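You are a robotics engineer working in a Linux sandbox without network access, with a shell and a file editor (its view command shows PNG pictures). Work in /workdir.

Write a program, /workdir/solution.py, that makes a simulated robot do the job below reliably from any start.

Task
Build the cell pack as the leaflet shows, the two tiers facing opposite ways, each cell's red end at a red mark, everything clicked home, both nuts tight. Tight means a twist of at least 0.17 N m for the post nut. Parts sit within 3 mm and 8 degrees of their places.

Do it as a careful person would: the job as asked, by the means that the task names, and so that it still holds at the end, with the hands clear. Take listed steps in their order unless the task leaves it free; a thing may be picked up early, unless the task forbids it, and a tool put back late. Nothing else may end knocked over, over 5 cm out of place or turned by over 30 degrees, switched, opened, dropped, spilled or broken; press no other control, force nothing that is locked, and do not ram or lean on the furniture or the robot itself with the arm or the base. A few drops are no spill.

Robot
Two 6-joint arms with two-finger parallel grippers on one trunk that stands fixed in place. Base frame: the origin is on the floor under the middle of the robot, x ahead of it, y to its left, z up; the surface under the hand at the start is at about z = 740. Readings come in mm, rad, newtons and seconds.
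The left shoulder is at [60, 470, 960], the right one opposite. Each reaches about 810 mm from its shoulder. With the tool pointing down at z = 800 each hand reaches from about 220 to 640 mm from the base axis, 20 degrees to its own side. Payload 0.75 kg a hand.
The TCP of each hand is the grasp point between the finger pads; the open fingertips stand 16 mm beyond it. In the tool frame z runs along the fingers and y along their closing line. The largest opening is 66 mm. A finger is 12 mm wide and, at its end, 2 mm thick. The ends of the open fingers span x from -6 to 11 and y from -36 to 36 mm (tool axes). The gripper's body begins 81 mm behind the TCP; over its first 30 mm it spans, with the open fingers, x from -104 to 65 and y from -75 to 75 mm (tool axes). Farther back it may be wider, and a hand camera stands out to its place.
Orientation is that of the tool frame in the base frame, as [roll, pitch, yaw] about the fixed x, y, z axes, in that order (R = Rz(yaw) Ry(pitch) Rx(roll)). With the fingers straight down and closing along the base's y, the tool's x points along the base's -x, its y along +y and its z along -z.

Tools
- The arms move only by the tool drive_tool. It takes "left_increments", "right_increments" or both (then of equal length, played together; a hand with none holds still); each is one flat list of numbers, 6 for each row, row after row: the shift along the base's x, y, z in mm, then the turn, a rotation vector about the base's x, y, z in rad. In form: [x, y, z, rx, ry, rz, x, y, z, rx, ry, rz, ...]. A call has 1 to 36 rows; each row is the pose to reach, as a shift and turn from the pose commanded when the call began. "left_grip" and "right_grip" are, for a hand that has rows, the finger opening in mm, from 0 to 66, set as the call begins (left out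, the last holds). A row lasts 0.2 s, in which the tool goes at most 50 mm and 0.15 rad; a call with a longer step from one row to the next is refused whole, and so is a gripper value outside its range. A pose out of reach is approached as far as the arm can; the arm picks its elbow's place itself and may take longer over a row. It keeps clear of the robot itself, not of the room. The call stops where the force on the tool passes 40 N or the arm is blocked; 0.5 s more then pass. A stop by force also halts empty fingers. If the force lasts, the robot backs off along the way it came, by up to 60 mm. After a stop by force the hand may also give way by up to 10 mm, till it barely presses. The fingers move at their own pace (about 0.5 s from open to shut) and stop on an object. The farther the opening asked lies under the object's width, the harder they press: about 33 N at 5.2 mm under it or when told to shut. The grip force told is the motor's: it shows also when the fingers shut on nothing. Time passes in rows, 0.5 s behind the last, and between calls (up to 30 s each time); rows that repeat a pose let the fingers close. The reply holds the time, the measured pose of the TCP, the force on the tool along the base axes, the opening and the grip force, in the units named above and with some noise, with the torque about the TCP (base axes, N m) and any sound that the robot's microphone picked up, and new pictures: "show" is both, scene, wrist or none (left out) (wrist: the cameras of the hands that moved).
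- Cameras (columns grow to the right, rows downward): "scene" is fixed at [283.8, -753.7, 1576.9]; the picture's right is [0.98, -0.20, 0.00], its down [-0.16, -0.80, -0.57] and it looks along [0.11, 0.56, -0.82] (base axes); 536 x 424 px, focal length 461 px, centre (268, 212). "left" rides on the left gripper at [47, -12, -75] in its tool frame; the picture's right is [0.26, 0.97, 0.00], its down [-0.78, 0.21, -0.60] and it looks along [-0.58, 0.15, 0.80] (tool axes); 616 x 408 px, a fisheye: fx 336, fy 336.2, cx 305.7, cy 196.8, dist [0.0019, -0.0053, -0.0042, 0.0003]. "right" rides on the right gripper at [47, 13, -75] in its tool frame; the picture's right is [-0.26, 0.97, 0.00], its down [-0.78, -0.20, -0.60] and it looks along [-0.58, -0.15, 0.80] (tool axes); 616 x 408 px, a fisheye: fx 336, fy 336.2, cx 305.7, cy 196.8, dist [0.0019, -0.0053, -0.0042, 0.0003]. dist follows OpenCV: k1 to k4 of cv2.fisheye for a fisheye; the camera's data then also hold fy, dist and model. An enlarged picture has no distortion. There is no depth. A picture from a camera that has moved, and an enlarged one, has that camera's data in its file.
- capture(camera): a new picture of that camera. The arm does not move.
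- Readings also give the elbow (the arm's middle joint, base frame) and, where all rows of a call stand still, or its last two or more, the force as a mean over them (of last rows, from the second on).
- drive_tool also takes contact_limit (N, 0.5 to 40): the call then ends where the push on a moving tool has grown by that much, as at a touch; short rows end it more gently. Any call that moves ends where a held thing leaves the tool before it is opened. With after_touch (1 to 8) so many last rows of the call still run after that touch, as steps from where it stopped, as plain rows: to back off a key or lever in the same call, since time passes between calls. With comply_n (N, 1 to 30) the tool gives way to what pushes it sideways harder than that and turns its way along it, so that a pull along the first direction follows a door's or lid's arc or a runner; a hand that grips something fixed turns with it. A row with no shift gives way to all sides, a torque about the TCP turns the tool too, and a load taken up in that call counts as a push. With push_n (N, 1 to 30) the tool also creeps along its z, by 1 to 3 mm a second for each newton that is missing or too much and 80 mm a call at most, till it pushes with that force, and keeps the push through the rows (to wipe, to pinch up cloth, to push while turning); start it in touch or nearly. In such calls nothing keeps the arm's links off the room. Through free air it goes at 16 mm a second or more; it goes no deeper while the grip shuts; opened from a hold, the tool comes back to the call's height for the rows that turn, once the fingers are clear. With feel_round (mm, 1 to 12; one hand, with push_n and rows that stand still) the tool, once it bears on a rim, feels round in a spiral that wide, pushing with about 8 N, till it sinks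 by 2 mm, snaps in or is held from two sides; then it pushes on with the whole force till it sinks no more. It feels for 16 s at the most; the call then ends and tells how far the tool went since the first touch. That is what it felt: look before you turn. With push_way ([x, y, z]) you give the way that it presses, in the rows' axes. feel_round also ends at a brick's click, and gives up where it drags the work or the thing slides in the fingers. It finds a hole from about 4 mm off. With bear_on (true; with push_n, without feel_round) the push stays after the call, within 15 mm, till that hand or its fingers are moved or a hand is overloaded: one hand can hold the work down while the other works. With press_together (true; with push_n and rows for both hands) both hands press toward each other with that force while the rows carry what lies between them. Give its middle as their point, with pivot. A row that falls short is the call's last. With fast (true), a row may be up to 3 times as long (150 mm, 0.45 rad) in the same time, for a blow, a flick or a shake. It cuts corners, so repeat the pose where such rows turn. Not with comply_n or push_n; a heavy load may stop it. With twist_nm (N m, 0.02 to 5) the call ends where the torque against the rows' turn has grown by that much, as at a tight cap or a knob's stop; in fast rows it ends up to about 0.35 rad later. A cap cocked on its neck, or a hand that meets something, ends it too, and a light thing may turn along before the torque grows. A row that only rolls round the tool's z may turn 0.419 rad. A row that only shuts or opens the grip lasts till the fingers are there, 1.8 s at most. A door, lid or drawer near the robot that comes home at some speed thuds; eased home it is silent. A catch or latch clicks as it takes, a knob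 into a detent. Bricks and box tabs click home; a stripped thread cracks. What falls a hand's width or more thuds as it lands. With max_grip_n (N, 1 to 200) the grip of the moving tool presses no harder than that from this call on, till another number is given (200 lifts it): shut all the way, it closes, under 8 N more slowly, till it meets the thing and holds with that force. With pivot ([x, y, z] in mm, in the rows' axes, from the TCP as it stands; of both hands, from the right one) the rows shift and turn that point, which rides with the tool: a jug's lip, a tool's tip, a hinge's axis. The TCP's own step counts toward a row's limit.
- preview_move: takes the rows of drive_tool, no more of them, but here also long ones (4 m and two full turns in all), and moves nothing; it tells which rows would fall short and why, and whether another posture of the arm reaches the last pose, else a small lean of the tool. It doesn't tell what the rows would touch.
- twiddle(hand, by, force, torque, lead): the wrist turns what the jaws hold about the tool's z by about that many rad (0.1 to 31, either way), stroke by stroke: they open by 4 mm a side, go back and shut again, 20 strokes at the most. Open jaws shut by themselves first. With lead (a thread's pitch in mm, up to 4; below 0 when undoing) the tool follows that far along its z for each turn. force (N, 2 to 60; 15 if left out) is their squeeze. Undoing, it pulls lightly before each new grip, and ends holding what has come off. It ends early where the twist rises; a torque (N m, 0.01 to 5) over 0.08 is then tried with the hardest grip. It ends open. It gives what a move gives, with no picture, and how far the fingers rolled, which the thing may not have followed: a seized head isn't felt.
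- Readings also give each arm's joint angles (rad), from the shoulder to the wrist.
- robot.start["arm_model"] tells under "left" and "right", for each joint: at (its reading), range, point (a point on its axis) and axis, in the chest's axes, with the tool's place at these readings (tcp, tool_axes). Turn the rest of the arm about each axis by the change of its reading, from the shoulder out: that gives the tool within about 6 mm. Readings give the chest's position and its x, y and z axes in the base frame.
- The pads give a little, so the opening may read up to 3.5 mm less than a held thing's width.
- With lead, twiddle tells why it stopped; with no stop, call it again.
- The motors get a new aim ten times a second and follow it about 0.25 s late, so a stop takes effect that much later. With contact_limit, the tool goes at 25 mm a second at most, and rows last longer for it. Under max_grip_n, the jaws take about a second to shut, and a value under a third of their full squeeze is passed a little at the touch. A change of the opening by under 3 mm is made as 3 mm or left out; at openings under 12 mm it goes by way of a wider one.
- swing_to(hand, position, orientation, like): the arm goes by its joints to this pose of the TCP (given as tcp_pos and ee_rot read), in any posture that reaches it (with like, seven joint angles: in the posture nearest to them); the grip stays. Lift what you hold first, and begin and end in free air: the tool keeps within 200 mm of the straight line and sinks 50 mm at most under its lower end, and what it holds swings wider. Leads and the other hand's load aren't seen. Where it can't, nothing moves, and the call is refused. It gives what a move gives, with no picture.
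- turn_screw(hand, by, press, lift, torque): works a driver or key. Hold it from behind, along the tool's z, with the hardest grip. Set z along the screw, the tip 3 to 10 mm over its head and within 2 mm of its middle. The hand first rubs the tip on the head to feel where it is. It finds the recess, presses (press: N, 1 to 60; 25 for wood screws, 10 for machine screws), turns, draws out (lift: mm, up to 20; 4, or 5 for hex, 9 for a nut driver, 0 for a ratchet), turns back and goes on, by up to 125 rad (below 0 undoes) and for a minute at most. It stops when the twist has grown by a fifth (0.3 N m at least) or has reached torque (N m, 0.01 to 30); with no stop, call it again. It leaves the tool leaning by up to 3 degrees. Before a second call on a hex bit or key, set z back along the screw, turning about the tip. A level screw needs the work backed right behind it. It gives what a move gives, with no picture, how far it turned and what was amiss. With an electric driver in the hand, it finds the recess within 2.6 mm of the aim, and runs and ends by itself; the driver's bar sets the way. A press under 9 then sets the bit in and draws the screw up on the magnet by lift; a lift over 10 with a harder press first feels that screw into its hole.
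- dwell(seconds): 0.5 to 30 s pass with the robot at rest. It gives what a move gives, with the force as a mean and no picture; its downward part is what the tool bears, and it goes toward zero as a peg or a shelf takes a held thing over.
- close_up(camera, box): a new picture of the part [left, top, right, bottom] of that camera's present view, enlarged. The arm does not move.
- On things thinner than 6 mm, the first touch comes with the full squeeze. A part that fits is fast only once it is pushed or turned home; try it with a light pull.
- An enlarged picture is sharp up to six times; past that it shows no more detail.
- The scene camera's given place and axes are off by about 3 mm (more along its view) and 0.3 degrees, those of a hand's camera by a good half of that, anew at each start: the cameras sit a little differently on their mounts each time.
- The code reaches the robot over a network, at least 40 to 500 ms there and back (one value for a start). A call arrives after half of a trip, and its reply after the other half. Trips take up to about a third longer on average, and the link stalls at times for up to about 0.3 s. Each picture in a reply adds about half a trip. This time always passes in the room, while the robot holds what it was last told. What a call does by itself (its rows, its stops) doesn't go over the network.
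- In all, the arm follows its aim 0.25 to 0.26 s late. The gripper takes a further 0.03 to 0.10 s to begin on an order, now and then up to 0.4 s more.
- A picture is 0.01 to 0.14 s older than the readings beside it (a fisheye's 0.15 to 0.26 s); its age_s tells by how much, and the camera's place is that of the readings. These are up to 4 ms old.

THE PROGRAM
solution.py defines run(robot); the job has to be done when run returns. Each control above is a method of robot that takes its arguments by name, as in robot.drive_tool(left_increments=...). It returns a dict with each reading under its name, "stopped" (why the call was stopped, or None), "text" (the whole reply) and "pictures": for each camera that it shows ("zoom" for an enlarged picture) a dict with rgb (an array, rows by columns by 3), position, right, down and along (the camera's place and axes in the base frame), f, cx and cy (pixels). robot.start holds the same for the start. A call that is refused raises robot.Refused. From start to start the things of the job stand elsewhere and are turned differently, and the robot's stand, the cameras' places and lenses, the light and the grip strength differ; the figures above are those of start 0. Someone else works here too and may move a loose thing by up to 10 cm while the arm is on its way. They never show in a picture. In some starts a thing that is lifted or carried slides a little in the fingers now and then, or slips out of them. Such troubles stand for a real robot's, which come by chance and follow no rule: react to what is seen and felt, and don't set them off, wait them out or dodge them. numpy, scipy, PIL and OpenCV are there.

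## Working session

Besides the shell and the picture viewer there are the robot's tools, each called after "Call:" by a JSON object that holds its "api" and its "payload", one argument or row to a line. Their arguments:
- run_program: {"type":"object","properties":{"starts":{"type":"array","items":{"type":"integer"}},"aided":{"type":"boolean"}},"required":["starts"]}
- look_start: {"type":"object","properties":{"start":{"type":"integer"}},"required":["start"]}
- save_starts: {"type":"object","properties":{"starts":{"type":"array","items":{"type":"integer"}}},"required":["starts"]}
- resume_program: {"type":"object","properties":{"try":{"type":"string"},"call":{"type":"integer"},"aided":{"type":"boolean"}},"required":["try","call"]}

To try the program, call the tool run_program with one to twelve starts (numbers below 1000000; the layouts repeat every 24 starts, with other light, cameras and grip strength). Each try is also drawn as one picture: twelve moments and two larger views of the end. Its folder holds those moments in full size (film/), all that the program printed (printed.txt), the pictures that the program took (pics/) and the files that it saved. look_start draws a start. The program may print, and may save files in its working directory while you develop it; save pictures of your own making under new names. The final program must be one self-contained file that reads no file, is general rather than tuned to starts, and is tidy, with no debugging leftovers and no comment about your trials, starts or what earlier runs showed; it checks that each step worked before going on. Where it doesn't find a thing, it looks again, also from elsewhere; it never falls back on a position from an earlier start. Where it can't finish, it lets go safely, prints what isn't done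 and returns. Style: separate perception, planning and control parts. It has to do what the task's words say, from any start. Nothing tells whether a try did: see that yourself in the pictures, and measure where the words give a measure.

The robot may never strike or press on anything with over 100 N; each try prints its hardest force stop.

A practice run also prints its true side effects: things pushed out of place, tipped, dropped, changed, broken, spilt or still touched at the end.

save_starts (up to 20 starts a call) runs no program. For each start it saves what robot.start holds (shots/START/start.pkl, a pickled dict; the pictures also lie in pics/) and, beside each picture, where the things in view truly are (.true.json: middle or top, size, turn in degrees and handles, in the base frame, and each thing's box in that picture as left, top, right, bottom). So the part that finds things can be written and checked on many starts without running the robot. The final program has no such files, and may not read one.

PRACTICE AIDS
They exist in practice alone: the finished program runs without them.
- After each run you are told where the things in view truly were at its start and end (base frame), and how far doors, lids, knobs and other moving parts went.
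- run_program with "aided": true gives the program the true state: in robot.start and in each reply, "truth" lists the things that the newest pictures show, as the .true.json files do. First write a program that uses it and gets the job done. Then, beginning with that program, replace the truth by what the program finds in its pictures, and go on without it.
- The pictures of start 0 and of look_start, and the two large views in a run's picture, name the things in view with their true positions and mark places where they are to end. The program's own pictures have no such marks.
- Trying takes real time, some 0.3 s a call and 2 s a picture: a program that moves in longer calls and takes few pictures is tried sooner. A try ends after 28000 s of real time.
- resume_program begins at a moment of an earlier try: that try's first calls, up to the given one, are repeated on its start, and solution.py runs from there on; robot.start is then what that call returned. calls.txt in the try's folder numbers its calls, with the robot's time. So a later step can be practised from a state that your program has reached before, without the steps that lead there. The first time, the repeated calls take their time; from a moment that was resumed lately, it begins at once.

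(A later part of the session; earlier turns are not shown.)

```bash
cd /workdir; sed -n 1,290p src/i_skills.py
```

```text
# =====================================================================================
# Skills
# =====================================================================================

ROLL_END, TIGHT, TWIST_AIM = 2.8, 0.17, 0.26
PUSHES, FIRM_PUSHES, LIGHT_PUSH = (6, 11, 16, 21, 26, 31), (11, 21, 42), (9,)
TIPS_SHUT, ALL_YAWS = 3.0, np.arange(0, 360, 20) * DEG


class Worker:
    """Both hands, with what they can do to the things of the world. One hand works while the other is parked."""

    def __init__(self, robot):
        self.link, self.world = Link(robot), World()
        self.hands = {side: Hand(self.link, side) for side in ('left', 'right')}
        self.arms = [hand.arm for hand in self.hands.values()]
        self.finder = Finder(self.world, self.arms)
        self.parked, self.sweeps = set(), 0

    def nearer_hand(self, point):
        return self.hands['left' if point[1] > 0 else 'right']

    def working_hand(self, point):
        """The hand that is at work near a point, or else the nearer one."""
        near = [hand for hand in self.hands.values() if np.linalg.norm(hand.tool[:2, 3] - point[:2]) < 130 and hand not in self.parked]
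        return near[0] if near else self.nearer_hand(point)

    def park(self, hand):
        if hand not in self.parked:
            self.travel(hand, hand.arm.joints(pose((310, hand.arm.sign * 520, 990), leaning(-hand.arm.sign * 0.5))))
            self.parked.add(hand)

    def engage(self, hand):
        for other in self.hands.values():
            if other is not hand:
                self.park(other)
        self.parked.discard(hand)

    def travel(self, hand, goal, grip=None):
        """Go to joint angles, over everything in the way."""
        gaps = sorted(float(round(gap)) for gap in (hand.gap, hand.gap if grip is None else grip))
        load = apply(hand.load, hand.held.kind.skin) if hand.held else None
        for _ in range(3):
            path = plan_transit(hand.arm, self.world.relief([hand.held]), hand.q, goal, gaps, load)
            if hand.arm.true_pose(path[1])[2, 3] > hand.tool[2, 3] + 12:
                hand.follow(paced(hand.arm, path[:2]))
                path = path[1:]
            hand.follow(paced(hand.arm, path, 0.7 if hand.held else 1.0), grip=grip)
            hand.anchor()
            if np.abs(hand.q - goal).max() < 0.08:
                return
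            self.lift(hand, 20)
        raise Failed(f'the {hand.side} hand does not get to its goal')

    def view(self, hand, target, wish, distance):
        """A picture of a point from about the wished side, or None if the hand can get none."""
        goal = plan_view(hand.arm, self.world.relief(), target, wish, distance)
        if goal is None:
            return None
        self.engage(hand)
        self.travel(hand, goal, WIDEST)
        return hand.picture()

    def locate(self, hand, thing, reach):
        """Find a large part within a reach of where it is expected, looking from several sides if need be."""
        for yaw, along in ((0, 0), (-50, -0.5), (50, 0.5), (-90, 0), (0, 1), (0, -1)):
            target = thing.middle + EY * along * reach[1]
            picture = self.view(hand, target, leaning(hand.arm.sign * yaw * DEG), 300)
            if picture is not None and self.finder.sight(picture, thing, reach) is not None:
                return picture
        raise Failed(f'the {thing.kind.name} is not to be seen')

    def study(self, hand, thing, views):
        """Look at a large part from several sides (yaw, tilt, heading of the tilt, distance), to calibrate the arm."""
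        for yaw, tilt, towards, distance in views:
            wish = leaning(hand.arm.sign * yaw * DEG, tilt * DEG, hand.arm.sign * towards * DEG)
            picture = self.view(hand, thing.middle + [0, hand.arm.sign * 20, 10], wish, distance)
            if picture is not None:
                self.finder.sight(picture, thing, (24, 24))

    def calibrate(self):
        """Find the deck, the base, the holder and the mat, and learn from them how the arms err."""
        left, right, world = self.hands['left'], self.hands['right'], self.world
        round_side_part = ((0, 0, 0, 210), (70, 20, 90, 170), (-70, 25, -90, 170), (0, 35, 0, 200))
        round_base = ((-50, 30, -60, 190), (30, 20, -60, 200), (-100, 25, -90, 170))
        deck = world.add(DECK, flat(550, -320, MAT_Z + RISER, 0))
        self.finder.sight_fingers(self.locate(right, deck, (110, 200)))
        self.study(right, deck, round_side_part)
        base = world.add(BASE, shift(y=ROW_PITCH, z=-RISER) @ deck.place)
        self.locate(right, base, (110, 110))
        self.study(right, base, round_base)
        holder = world.add(HOLDER, base.place @ flat(0, ROW_PITCH, 0, np.pi))
        self.finder.sight_fingers(self.locate(left, holder, (130, 130)))
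        self.study(left, holder, round_side_part)
        self.study(left, base, round_base)
        places = [shift(z=-RISER) @ deck.place @ shift(y=ROW_PITCH), base.place, holder.place @ flat(0, ROW_PITCH, 0, np.pi)]
        agreed = min(places, key=lambda place: sum(np.linalg.norm(place - other) for other in places))
        world.add(MAT, base.place if np.linalg.norm(agreed - base.place) < 10 else agreed)

    def survey(self, depth, wanted=None):
        """Note the loose parts up to a depth behind the table's edge, looking till every spot has shown or a wanted kind turns up."""
        spots, pictures = self.finder.open_ground(depth), []
        while len(spots) and not self.world.loose(wanted):
            near = spots[np.linalg.norm(spots - spots[0], axis=1) < 190]
            target = near[np.linalg.norm(near - near.mean(0), axis=1).argmin()]
            hand, self.sweeps = self.nearer_hand(target), self.sweeps + 1
            yaw, towards = hand.arm.sign * np.array([(-120, 60), (0, 180), (60, -120), (-60, 120)][self.sweeps % 4]) * DEG
            picture = self.view(hand, target, leaning(yaw, 12 * DEG, towards), 230)
            spots = spots[np.linalg.norm(spots - target, axis=1) > 35]
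            if picture is not None:
                self.finder.scan(picture)
                pictures.append(picture)
                spots = spots[~self.finder.shows_well(picture, spots)]
        return pictures

    def close_looks(self, thing, headings, edges=0):
        """Measure a small part from one heading after the other.

        Yields each enlarged picture in which it shows with more than so many points of its edges, and None for the others.
        """
        hand = self.nearer_hand(thing.middle)
        for towards in headings:
            if self.view(hand, thing.middle, leaning(towards, 14 * DEG, towards), 140) is not None:
                picture = hand.close_up(thing.middle, thing.kind.shape[0].radius + 18)
                fit = self.finder.measure(picture, thing)
                shows = fit.share > thing.kind.convincing and fit.count > edges
                if shows:
                    thing.place = fit.place
                yield picture if shows else None

    def inspect_cover(self, cover):
        """Look at the cover from several sides to tell which is the open one. Returns whether it is there."""
        across, votes, misses = heading(cover.place[:, 0 if abs(cover.place[2, 2]) > 0.7 else 2]), [], 0
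        for picture in self.close_looks(cover, across + np.array([0, 180, 35, -145, -35, 145]) * DEG, 95):
            if picture is None:
                misses += 1
            else:
                votes.append(self.finder.open_side(picture, cover))
            if misses > len(votes) + 2 or (len(votes) in (2, 4) and abs(sum(votes)) > 0.1):
                break
        if sum(votes) < 0:
            cover.place = cover.place @ COVER.overturned
        return len(votes) > 1

    def find_cover(self, pictures, middle, reach):
        for _, place in self.finder.search_cover(pictures, middle, reach)[:4]:
            if self.inspect_cover(self.world.add(COVER, place)):
                return
            self.world.things.pop()

    def look_over(self, point):
        """Look at the surroundings of a point from three sides, and note the loose parts."""
        hand, pictures = self.nearer_hand(point), []
        for towards in hand.arm.sign * np.array([-160, -40, 80]) * DEG:
            picture = self.view(hand, np.r_[point[:2] - 30 * rot(EZ * towards)[:2, 0], MAT_Z], leaning(towards, 14 * DEG, towards), 250)
            if picture is not None:
                self.finder.scan(picture)
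                pictures.append(picture)
        return pictures

    def look_for(self, thing):
        """Find a part again that has been moved or has fallen."""
        if thing.kind in LARGE:
            return self.relocate(thing)
        if thing in self.world.things:
            self.world.things.remove(thing)
        pictures = self.look_over(thing.middle)
        if thing.kind is COVER:
            self.find_cover(pictures, thing.middle, (130, 130))

    def relocate(self, thing):
        """Find a large part again, near where it was, on the mat or on the pack."""
        thing.landmark, last = None, thing.place
        levels = {HOLDER: (0, POST_TOP - 10, HOLDER_Z), DECK: (0, POST_TOP - 5), BASE: (0,)}[thing.kind]
        for yaw, along in ((0, 0), (-50, -70), (50, 70), (-90, 0), (0, -200), (0, 200)):
            centre = last[:3, 3] * [1, 1, 0] + [0, along, MAT_Z]
            hand = self.nearer_hand(centre)
            picture = self.view(hand, centre, leaning(hand.arm.sign * yaw * DEG), 300)
            for level in levels:
                thing.place = flat(*centre[:2], MAT_Z + level, heading(last[:, 0]))
                fit = picture and self.finder.fit_level(picture, thing, (120, 120), 45)
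                if fit:
                    thing.place = fit.place
                    return self.world.move_pack(self.world.the(BASE).place)
        thing.place = last
        raise Failed(f'the {thing.kind.name} is not to be found')

    def examine(self, hand, thing):
        """Measure a loose part, and its neighbours, from close above. Returns whether it shows clearly."""
        picture = hand.picture()
        self.finder.scan(picture)
        if thing not in self.world.things:
            return False
        if thing.kind in LARGE:
            fit = self.finder.fit_level(picture, thing) or self.finder.fit_level(picture, thing, (40, 40))
        else:
            fit = self.finder.measure(hand.close_up(thing.middle, thing.kind.shape[0].radius + 14), thing)
        if fit is None or fit.share < thing.kind.convincing * (0.85 - 0.1 * min(thing.failures, 2)):
            return False
        thing.place, thing.landmark = fit.place, None
        return True

    def clarify(self, thing):
        """Look again, from elsewhere, at a part that did not show where it was expected."""
        thing.failures += 1
        if thing.kind in LARGE or thing not in self.world.things \
                or not any(self.close_looks(thing, (thing.failures + np.arange(3)) * 2.1)):
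            self.look_for(thing)

    def approach(self, thing, plan):
        """Bring a hand over a part and measure it. Returns the tool's pose for the grip, or None if the plan no longer holds."""
        hand = self.hands[plan.arm.side]
        self.engage(hand)
        self.travel(hand, hand.arm.joints(raised(thing.place @ plan.pick_twin @ plan.grasp, HOVER)), WIDEST)
        if not self.examine(hand, thing):
            self.clarify(thing)
            return None
        tools = raised(thing.place @ thing.kind.twins @ plan.grasp, HOVER)
        steps = np.array([between(hand.tool, tool) for tool in tools])
        near = (np.linalg.norm(steps[:, :3], axis=1) < 20) & (np.linalg.norm(steps[:, 3:], axis=1) < 0.5)
        wanted = np.outer(near, np.arange(len(grasps_of(thing.kind)[0])) == plan.number)
        stance = Stances(hand.arm, self.world.relief([thing]), thing.kind, thing.place, Stances.PICKING, thing.shallowness + 1, 15, wanted)
        if not np.isfinite(stance.costs[plan.number]):
            return None
        plan.pick_twin, plan.opening = stance.twins[plan.number], stance.openings[plan.number]
        return raised(thing.place @ plan.pick_twin @ plan.grasp, stance.lifts[plan.number])

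    def grasp(self, hand, thing, plan, tool):
        """Come down on a part and shut the fingers on it."""
        tips = TIP + np.outer([-0.5, 0.5], EY * plan.opening)
        hand.grip(plan.opening)
        hand.follow(hand.arm.joints(np.array([raised(tool, height) for height in (HOVER - 4, HOVER - 8, 22, 16, 10, 5, 2, 0.5, 0)])))
        hand.settle(tool, tips, 1.5)
        if hand.miss(tool, tips)[1] < 10:
            nominal = inv(plan.grasp)
            hand.load = nudge(nominal, between(nominal, inv(hand.tool) @ thing.place @ plan.pick_twin) * [1, 0, 1, 0, 1, 0])
            hand.grip(0, max_grip_n=thing.kind.squeeze)
            if -5 < hand.gap - plan.width < 2.5:
                hand.held, hand.plan, hand.hold_gap, thing.held = thing, plan, hand.gap, True
                return
            hand.grip(plan.opening)
        thing.failures, thing.eluded = thing.failures + 1, True
        raise Failed(f'the fingers did not get hold of the {thing.kind.name}')

    def shove(self, thing):
        """Push a small part that lies too close to something to a freer spot. Returns whether that was tried."""
        plan, before = plan_shove(self.arms, self.world.relief([thing]), thing), thing.middle
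        if plan is None:
            return False
        hand = self.hands[plan.arm.side]
        self.engage(hand)
        self.travel(hand, hand.arm.joints(raised(plan.tool, HOVER)), WIDEST)
        if self.examine(hand, thing) and np.linalg.norm(thing.middle - before) < 5:
            start = shift(*(thing.middle - before)) @ plan.tool
            hand.line(raised(start, 14), 5, grip=plan.gap)
            hand.settle(raised(start, 14), [TIP], 1.5)
            hand.line(start, 4)
            hand.settle(start, [TIP], 1.5)
            if hand.miss(start, [TIP])[1] < 3:
                hand.line(shift(*plan.step) @ start, 4, rest=1)
                hand.line(shift(*plan.step - 6 * unit(plan.step)) @ start, 4)
                thing.place = shift(*plan.step) @ thing.place
            self.lift(hand, HOVER)
        self.look_for(thing)
        return True

    def release(self, hand, opening):
        hand.let_go().place = hand.tool @ hand.load @ inv(hand.plan.put_twin)
        hand.grip(opening)

    def lift(self, hand, height):
        hand.unjam()
        hand.line(raised(hand.tool, height), 10)
        hand.anchor()

    def measure_load(self, hand):
        """Measure how the held part sits in the fingers. Returns the whole picture."""
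        thing, whole = hand.held, hand.picture()
        picture = whole if thing.kind in LARGE else hand.close_up(thing.middle, thing.kind.shape[0].radius + 14)
        fit = self.finder.fit_held(picture, thing)
        if fit.share > 0.45:
            thing.place, hand.load = fit.place, inv(picture.tool) @ fit.place
        return whole

    def set_down(self, hand):
        """Put the held part down on the place of its plan, if that is still free."""
        plan, thing = hand.plan, hand.held
        self.travel(hand, hand.arm.joints(raised(plan.goal @ plan.put_twin @ inv(hand.load), HOVER)))
```

```bash
cd /workdir; sed -n 290,560p src/i_skills.py; cat src/j_job.py
```

```text
        self.travel(hand, hand.arm.joints(raised(plan.goal @ plan.put_twin @ inv(hand.load), HOVER)))
        self.finder.scan(self.measure_load(hand))
        points = apply(plan.goal, thing.kind.skin)
        if self.world.relief([thing]).height(points, 4).max() > points[:, 2].min() + 6:
            raise Failed(f'the place for the {thing.kind.name} is taken')
        tool = plan.goal @ plan.put_twin @ inv(hand.load)
        hand.line(raised(tool, 5), 6)
        above = hand.miss(tool, [TIP])[1]
        if above < 11:
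            hand.sink(above + 6, [TIP])
        if hand.miss(tool, [TIP])[1] > 7:
            self.world.unseen.append(([box(around(0, 90), around(0, 90), (-10, above), GROUND)], shift(*points.mean(0))))
            raise Failed(f'something lies on the place for the {thing.kind.name}')
        hand.command([hand.balance(hand.q)])
        self.release(hand, plan.width + 12)
        self.lift(hand, HOVER)

    def put_away(self, hand):
        """Set the held part down on a free place in front of the pack."""
        thing, pick = hand.held, hand.plan.pick
        self.lift(hand, HOVER)
        pick.costs = np.where(np.arange(len(pick.costs)) == hand.plan.number, 0, np.inf)
        near = FRONT + EY * hand.arm.sign * 100
        hand.plan = plan_removal([pick], self.world.relief([thing]), thing, thing.kind.rests, near) or hand.plan
        self.set_down(hand)

    def slide(self, hand, goal):
        """Drag the held base over the mat, aiming the farther ahead the more it lags."""
        tool, lead = goal @ inv(hand.load), np.zeros(6)
        for _ in range(5):
            hand.line(nudge(raised(tool, 3), lead), 7, rest=1)
            lag = between(hand.tool, tool) * [1, 1, 0, 0, 0, 1]
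            if np.linalg.norm(lag[:2]) < 3:
                break
            lead = np.clip(lead + 0.9 * lag, -35, 35)
        hand.command(np.linspace(hand.aim, hand.balance(hand.q), 3)[1:])
        self.release(hand, 22)
        self.lift(hand, HOVER + 10)
        self.find_pack(hand)

    def find_pack(self, hand):
        picture = hand.picture()
        if not any(self.finder.track_pack(picture, reach) for reach in (4, 9, 16)):
            raise Failed('the pack does not show clearly')

    def review_pack(self):
        """Look at the pack from above, and at what lies on and round it."""
        base = self.world.the(BASE)
        picture = self.view(self.working_hand(base.middle), base.middle, leaning(0), 220)
        if picture is not None and any(self.finder.track_pack(picture, reach) for reach in (4, 9, 16)):
            self.finder.scan(picture)
        else:
            self.relocate(base)

    def seated(self, hand, height=0.0):
        """The tool's pose at which the held part is a height above its seat."""
        return raised(self.world.the(BASE).place @ hand.plan.seat.home @ hand.plan.put_twin @ inv(hand.load), height)

    def rehearse(self, plan):
        """Measure the pack from where the hand will hold a part that is large enough to hide it."""
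        hand = self.hands[plan.arm.side]
        self.engage(hand)
        self.travel(hand, hand.arm.joints(raised(plan.goal @ plan.put_twin @ plan.grasp, plan.seat.entry + 15)), WIDEST)
        self.find_pack(hand)

    def gauge(self, hand):
        """Measure the held part and, unless it hides that, the pack. Returns the part's guides in the tool's frame."""
        self.measure_load(hand)
        if hand.held.kind not in LARGE:
            self.find_pack(hand)
        return apply(hand.load @ inv(hand.plan.put_twin), hand.plan.seat.guides)

    def line_up(self, hand, seat, offset):
        """Bring the held part just over its seat, or an offset beside it. Returns its guides and the tool's pose at the seat's mouth."""
        guides = self.gauge(hand)
        hand.line(self.seated(hand, seat.entry + 7), 5)
        hand.settle(self.seated(hand, seat.entry + 6), guides, 2.5)
        if seat.kind is not CELL:
            guides = self.gauge(hand)
        mouth = shift(y=offset) @ self.seated(hand, seat.entry)
        hand.align(mouth, guides, 1.2 if seat.kind is CELL else 0.35)
        if seat.kind is not CELL and hand.miss(mouth, guides)[1] > 8:
            hand.sink(hand.miss(mouth, guides)[1] - 4.5, guides)
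            hand.align(mouth, guides, 0.35, 5)
        return guides, mouth

    def enter(self, hand, seat, offset, feeling):
        """Lower the held part into its seat, `feeling` for the way if it catches. Returns how far its guides stay from their homes."""
        def caught():
            return feeling and -seat.bite < hand.miss(mouth, guides)[1] < BLOCKED

        guides, mouth = self.line_up(hand, seat, offset)
        hand.sink(hand.miss(mouth, guides)[1] + 7, guides)
        if caught():
            hand.press(raised(mouth, -5), guides.mean(0), [3])
        if caught():
            hand.feel()
        if seat.kind is NUT:
            self.gauge(hand)
        elif hand.miss(mouth, guides)[1] <= -seat.bite:
            hand.line(self.seated(hand, seat.give + seat.drop), 3.5, rest=1)
        if seat.kind not in (CELL, NUT):
            self.measure_load(hand)
        home = self.world.the(BASE).place @ seat.home
        return apply(hand.held.place @ inv(hand.plan.put_twin), seat.guides) - apply(home, seat.guides)

    def find_way_in(self, hand, seat):
        """Enter the held part into its seat, trying several times; one that proves to be upside down is put away.

        A cover that rides on one end, and so draws the hand towards its other end, is tried farther towards the first.
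        """
        thing, offset, doubts, clicks = hand.held, 0.0, 0, self.link.clicks
        self.travel(hand, hand.arm.joints(self.seated(hand, seat.entry + 20)))
        for attempt in range(5):
            offsets = self.enter(hand, seat, offset, seat.kind is not NUT or attempt > 1)
            heights = offsets[:, 2]
            if seat.overturned(heights) and self.link.clicks == clicks:
                doubts += 1
            elif seat.admits(offsets):
                return
            elif seat.kind is COVER:
                drawn = between(self.seated(hand), hand.tool)[1] - offset
                offset += 1.2 * np.clip((heights[1] - heights[0]) / 4 - drawn / 2, -1, 1)
            self.lift(hand, max(seat.entry + 15 - heights.min(), 10))
            if doubts > 1:
                self.put_away(hand)
                thing.place = thing.place @ thing.kind.overturned
                raise Failed(f'the {thing.kind.name} was upside down')
        raise Failed(f'the {seat.name} does not go into its place')

    def insert(self, hand):
        """Put the held part into its seat and let go of it."""
        thing, seat, clicks = hand.held, hand.plan.seat, self.link.clicks
        self.find_way_in(hand, seat)
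        if seat.forces and self.link.clicks == clicks:
            hand.press(self.seated(hand), apply(hand.load @ inv(hand.plan.put_twin), seat.guides.mean(0)), seat.forces)
        thing.clicked = self.link.clicks > clicks
        if seat.kind is NUT:
            hand.bear_down(1.0)
            hand.roll(hand.aim[5] + 0.8, 0.2)
        self.release(hand, hand.plan.width + (3.5 if seat.kind is CELL else 12))
        thing.seat, thing.place = seat, self.world.the(BASE).place @ seat.home
        if seat.kind is not NUT:
            self.lift(hand, 22)

    def measure_seated(self, hand, thing):
        """How high above its home a part is, or None if it doesn't show in its seat."""
        seat = thing.seat
        self.find_pack(hand)
        picture = hand.picture() if thing.kind in LARGE else hand.close_up(thing.middle, thing.kind.shape[0].radius + 16)
        fit, place = self.finder.fit_seated(picture, thing, min(seat.entry, 11))
        in_line = np.linalg.norm(place[:2, 3]) < 2.5 and place[2, 2] > np.cos(8 * DEG)
        low = place[2, 3] < (seat.entry + 1 if thing.kind is NUT else seat.give + 6)
        return place[2, 3] if fit.share > thing.kind.convincing - 0.1 and in_line and low else None

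    @staticmethod
    def unseat(thing):
        """Count a part that is astray as loose again."""
        thing.place, thing.seat = raised(thing.place, thing.seat.entry / 2), None
        thing.failures += 1
        raise Failed(f'the {thing.kind.name} does not sit in its place')

    def inspect_seat(self, hand, thing):
        """Check a part in its seat from one side after the other, till it shows there. Returns how high above its home it is."""
        for towards in (-20, -75, 35):
            self.view(hand, thing.middle, leaning(hand.arm.sign * (towards + 20) * DEG, 30 * DEG, hand.arm.sign * towards * DEG), 170)
            height = self.measure_seated(hand, thing)
            if height is not None:
                return height
        self.unseat(thing)

    def push_home(self, hand, thing, along, forces):
        """Press with the fingertips on a part, a share of its length off its middle: till it clicks, if it is one that does."""
        seat, clicks = thing.seat, self.link.clicks
        gap, yaws = (8.0, (0, np.pi)) if thing.kind is CELL else (TIPS_SHUT, ALL_YAWS)
        top = shift(*along * np.diff(seat.guides, axis=0)[0] * (thing.kind not in LARGE) + EZ * seat.top)
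        tool = plan_push(hand.arm, self.world.relief(), thing.place @ top, gap, yaws, hand.tool)
        if tool is None:
            raise Failed(f'the fingertips cannot get at the {thing.kind.name}')
        on_part, step = inv(thing.place) @ tool, between(hand.tool, raised(tool, seat.give + 8))
        if np.linalg.norm(step[3:]) > 0.3 or np.linalg.norm(step[:2]) > 25 or step[2] > 0:
            self.travel(hand, hand.arm.joints(raised(tool, seat.give + 22)), 30.0)
            self.find_pack(hand)
        tool, point = thing.place @ on_part, apply(inv(on_part), top[:3, 3])
        touch = raised(tool, seat.give + 2)
        hand.line(raised(touch, 6), 4, grip=gap)
        hand.align(touch, [point], 1.2)
        hand.sink(hand.miss(touch, [point])[1] + 2, [point])
        if hand.miss(tool, [point])[1] > seat.entry - seat.bite + 1.5:
            self.unseat(thing)
        hand.press(tool, point, forces if seat.clicks else LIGHT_PUSH)
        thing.clicked = self.link.clicks > clicks
        self.lift(hand, 30)

    def secure(self, hand, thing):
        """Make a part that is in its seat fast there: clicked home, lying flat, or screwed tight."""
        seat = thing.seat
        if thing.kind is NUT:
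            self.tighten(hand, thing, self.run_down(hand, thing))
            hand.grip(36.0)
            return self.lift(hand, 25)
        heights = []
        for along, forces in ((0, PUSHES), (0.25, FIRM_PUSHES), (-0.25, FIRM_PUSHES)):
            if not thing.clicked and (seat.clicks or along):
                if thing.kind is not CELL and hand.arm.sign * thing.middle[1] < -10:
                    hand = self.nearer_hand(thing.middle)
                    self.engage(hand)
                self.push_home(hand, thing, along, forces)
            if thing.clicked:
                return
            heights.append(self.inspect_seat(hand, thing))
            if heights[-1] < 2 and not seat.clicks:
                return
        if np.median(heights) > 0.6:
            raise Failed(f'the {seat.name} is not home')

    def reach_nut(self, hand, nut):
        """Bring the open fingers down round a nut on its post."""
        self.travel(hand, hand.arm.joints(raised(over_nut(nut, QUARTER), 30)), 36.0)
        self.find_pack(hand)
        hand.line(over_nut(nut, QUARTER), 5)

    def regrip_nut(self, hand, nut, angle, squeeze):
        """Open, measure the pack and the nut on its post, wind the wrist back and shut again. Returns the nut's height over its seat."""
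        if np.linalg.norm(hand.tool[:3, 3] - nut.middle) > 20:
            self.reach_nut(hand, nut)
        hand.bear_down(0)
        hand.roll(hand.q[0] + hand.arm.sign * QUARTER, 0.4, grip=36.0)
        hand.anchor()
        height = self.measure_seated(hand, nut)
        if height is None:
            self.lift(hand, 25)
            height = self.inspect_seat(hand, nut)
            self.reach_nut(hand, nut)
        hand.roll(angle, 0.4)
        hand.settle(over_nut(nut, heading(hand.tool[:, 0])), [TIP], 0.8)
        hand.grip(0, max_grip_n=squeeze)
        return height

    def run_down(self, hand, nut):
        """Spin a nut down its post with a light grip till it is felt and seen to sit. Returns the wrist's idle torque."""
        idle = []
        for _ in range(14):
            height = self.regrip_nut(hand, nut, -ROLL_END, 14.0)
            hand.bear_down(0.3 if height < nut.seat.entry - 2.5 else 1.0)
            if not hand.roll(ROLL_END, 0.3 if height > 2.2 else 0.165, twist_nm=0.09):
                idle.append(hand.twist)
            elif height < 1.8:
                return max(np.median(idle), 0.04) if idle else 0.06
        raise Failed('the nut does not run down its post')

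    def tighten(self, hand, nut, idle):
        """Turn a nut on in small steps with the hardest grip, till the twist is well over what is asked. Returns that twist."""
        best = 0.0
        for _ in range(3):
            self.regrip_nut(hand, nut, -1.0, 200.0)
            twists = [0.0]
            while len(twists) < 20 and best < TWIST_AIM:
                hand.roll(hand.aim[5] + (0.04 if twists[-1] > 0.1 else 0.08), 0.05)
                twists.append(hand.twist - idle)
                best = max(best, min(twists[-2:]))
            hand.roll(hand.q[5], 0.05)
            if best > TIGHT + 0.03:
                return best
        raise Failed('the nut does not get tight')


# =====================================================================================
# The job
# =====================================================================================

FRONT_STRIP, WHOLE_DEPTH = 220, 380


class Job:
    """Builds the pack step by step, in the leaflet's order."""

    def __init__(self, robot):
        self.worker = Worker(robot)
        self.world, self.arms = self.worker.world, self.worker.arms

    def take(self, choose):
        """Get hold of the part and by the plan that `choose` gives, choosing anew if a close look spoils the plan. Returns the hand."""
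        for _ in range(5):
            thing, plan = choose()
            if (plan is None or thing.eluded) and thing.kind not in LARGE and self.worker.shove(thing):
                continue
            if plan is None:
                self.worker.clarify(thing)
                continue
            if plan.seat and thing.kind in LARGE:
                self.worker.rehearse(plan)
            tool = self.worker.approach(thing, plan)
            if tool is not None:
                hand = self.worker.hands[plan.arm.side]
                self.worker.grasp(hand, thing, plan, tool)
                return hand
        raise Failed(f'no hand can get at the {thing.kind.name}')

    @staticmethod
    def persist(step, mend, tries):
        """Do a step, and after a trouble `mend` things and do it again. Returns whether it got done."""
        for attempt in range(tries):
            try:
                if attempt:
                    mend()
                step()
                return True
            except (Failed, np.linalg.LinAlgError) as trouble:
                print(f'Trouble: {trouble}.')
        return False

    def free_hands(self):
        """Raise the hand that is at work and empty it: what it still holds goes to a free place."""
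        for hand in self.worker.hands.values():
            if hand in self.worker.parked:
                continue
            hand.anchor()
            if hand.held and hand.held.kind is not BASE:
                self.worker.put_away(hand)
                continue
            if hand.held:
                hand.let_go()
            if hand.gap > hand.opening + 3:
                hand.grip(min(hand.gap + 12, WIDEST))
            self.worker.lift(hand, HOVER)

    def recover(self):
        """After a trouble: empty the hands, and find the pack and whatever has fallen."""
        self.free_hands()
        if self.world.the(MAT):
            self.worker.review_pack()
        for hand in self.worker.hands.values():
            while hand.lost:
                self.worker.look_for(hand.lost.pop())
                self.world.seat_fallen()

    def search(self, depth, wanted=None):
        """Look over the table for the loose parts, the clear cover too if that is missing."""
        pictures = self.worker.survey(depth, wanted)
        if pictures and not self.world.the(COVER):
            self.worker.find_cover(pictures, apply(self.world.the(MAT).place, (TABLE_SPAN[0][0] + depth / 2, 0, 0)), (depth / 2, 520))

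    def look_around(self):
        self.world.things = []
        self.worker.calibrate()
        self.search(FRONT_STRIP)
        if not self.world.complete():
            self.search(WHOLE_DEPTH)
        self.world.unseen = []

    def move_aside(self, thing, reserved):
        def choose():
            if thing not in self.world.things:
                raise Failed(f'the {thing.kind.name} is not where it was')
            picks = pick_stances(self.arms, self.world.relief([thing]), thing)
            rests = thing.kind.rests[:1] if thing.kind is NUT else thing.kind.rests
            return thing, plan_removal(picks, self.world.relief([thing], reserved), thing, rests, thing.middle)

        hand = self.take(choose)
        self.worker.lift(hand, 20)
        self.worker.set_down(hand)

    def draw_base_near(self):
        """Slide the base to where the hands can work on it from above."""
        base = self.world.the(BASE)
        for _ in range(10):
            goal, in_way = plan_workplace(self.arms, self.world)
            if goal is None:
                raise Failed('there is no room to work on the base')
            if in_way:
                self.move_aside(min(in_way, key=lambda thing: thing.kind is HOLDER), [([swept_by_base(base.place, goal, 20)], np.eye(4))])
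            elif np.linalg.norm(goal[:2, 3] - base.place[:2, 3]) < 10:
                return
            else:
                relief = self.world.relief([base])
                plan = cheapest(Transfer(pick, Stances(pick.arm, relief, BASE, goal, Stances.PUTTING, 1.0))
                                for pick in pick_stances(self.arms, relief, base))
                if plan is None:
                    raise Failed('no hand can get at the base')
                hand, tool = self.worker.hands[plan.arm.side], self.worker.approach(base, plan)
                if tool is not None and not plan_workplace(self.arms, self.world)[1]:
                    self.worker.grasp(hand, base, plan, tool)
                    self.worker.slide(hand, goal)
        raise Failed('the base does not get to its workplace')

    def find_loose(self, kind):
        """The loose parts of a kind; if none is known, the whole table is looked over for one."""
        if not self.world.loose(kind):
            self.search(WHOLE_DEPTH, kind)
        if not self.world.loose(kind):
            raise Failed(f'no {kind.name} is to be seen')
        return self.world.loose(kind)

    def choose_part(self, seat):
        """A loose part for a seat, and its transfer: into the seat if one can be had, or else to a stopover."""
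        things, options = self.find_loose(seat.kind), []
        things = [thing for thing in things if self.world.on_pack(thing)] or things
        puts = seat_stances(self.arms, self.world.relief(things), seat, self.world.the(BASE).place)
        for thing in sorted(things, key=lambda thing: (thing.failures, -thing.middle[1] * np.sign(seat.home[1, 3]))):
            picks = pick_stances(self.arms, self.world.relief([thing]), thing)
            plan = cheapest(Transfer(pick, put) for pick, put in zip(picks, puts))
            options.append((plan.cost + thing.failures if plan else np.inf, thing, picks, plan))
            if options[-1][0] < GOOD_ENOUGH:
                break
        _, thing, _, plan = min(options, key=lambda option: option[0])
        if plan:
            plan.seat = seat
            return thing, plan
        for _, thing, picks, _ in options:
            relief = self.world.relief([thing])
            plan = plan_stopover(picks, puts, relief, seat.kind, True) or plan_stopover(picks, puts, relief, seat.kind, False)
            if plan:
                break
        return thing, plan

    def fetch(self, seat):
        """Take up a part so that it can go into its seat. Returns the hand."""
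        for _ in range(6):
            hand = self.take(lambda: self.choose_part(seat))
            self.worker.lift(hand, 20)
            if hand.plan.seat:
                return hand
            self.worker.set_down(hand)
        raise Failed(f'the {seat.name} cannot be brought to its place')

    def fill(self, seat):
        if not self.world.seated_in(seat):
            self.worker.insert(self.fetch(seat))
        thing = self.world.seated_in(seat)
        hand = self.worker.working_hand(thing.middle)
        self.worker.engage(hand)
        self.worker.secure(hand, thing)
        if self.world.used_up(seat.kind):
            for phantom in self.world.loose(seat.kind):
                self.world.things.remove(phantom)

    def withdraw(self):
        self.free_hands()
        for hand in self.worker.hands.values():
            self.worker.park(hand)

    def run(self):
        to_do = list(LEAFLET)
        if self.persist(self.look_around, self.recover, 3) and self.persist(self.draw_base_near, self.recover, 6):
            while to_do and self.persist(lambda: self.fill(to_do[0]), self.recover, 6):
                to_do.pop(0)
        print('Not done: ' + ', '.join(seat.name for seat in to_do) if to_do else 'The pack is built.')
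        if not self.persist(self.withdraw, self.free_hands, 4):
            print('Not done: taking the hands away')


def run(robot):
    Job(robot).run()
```

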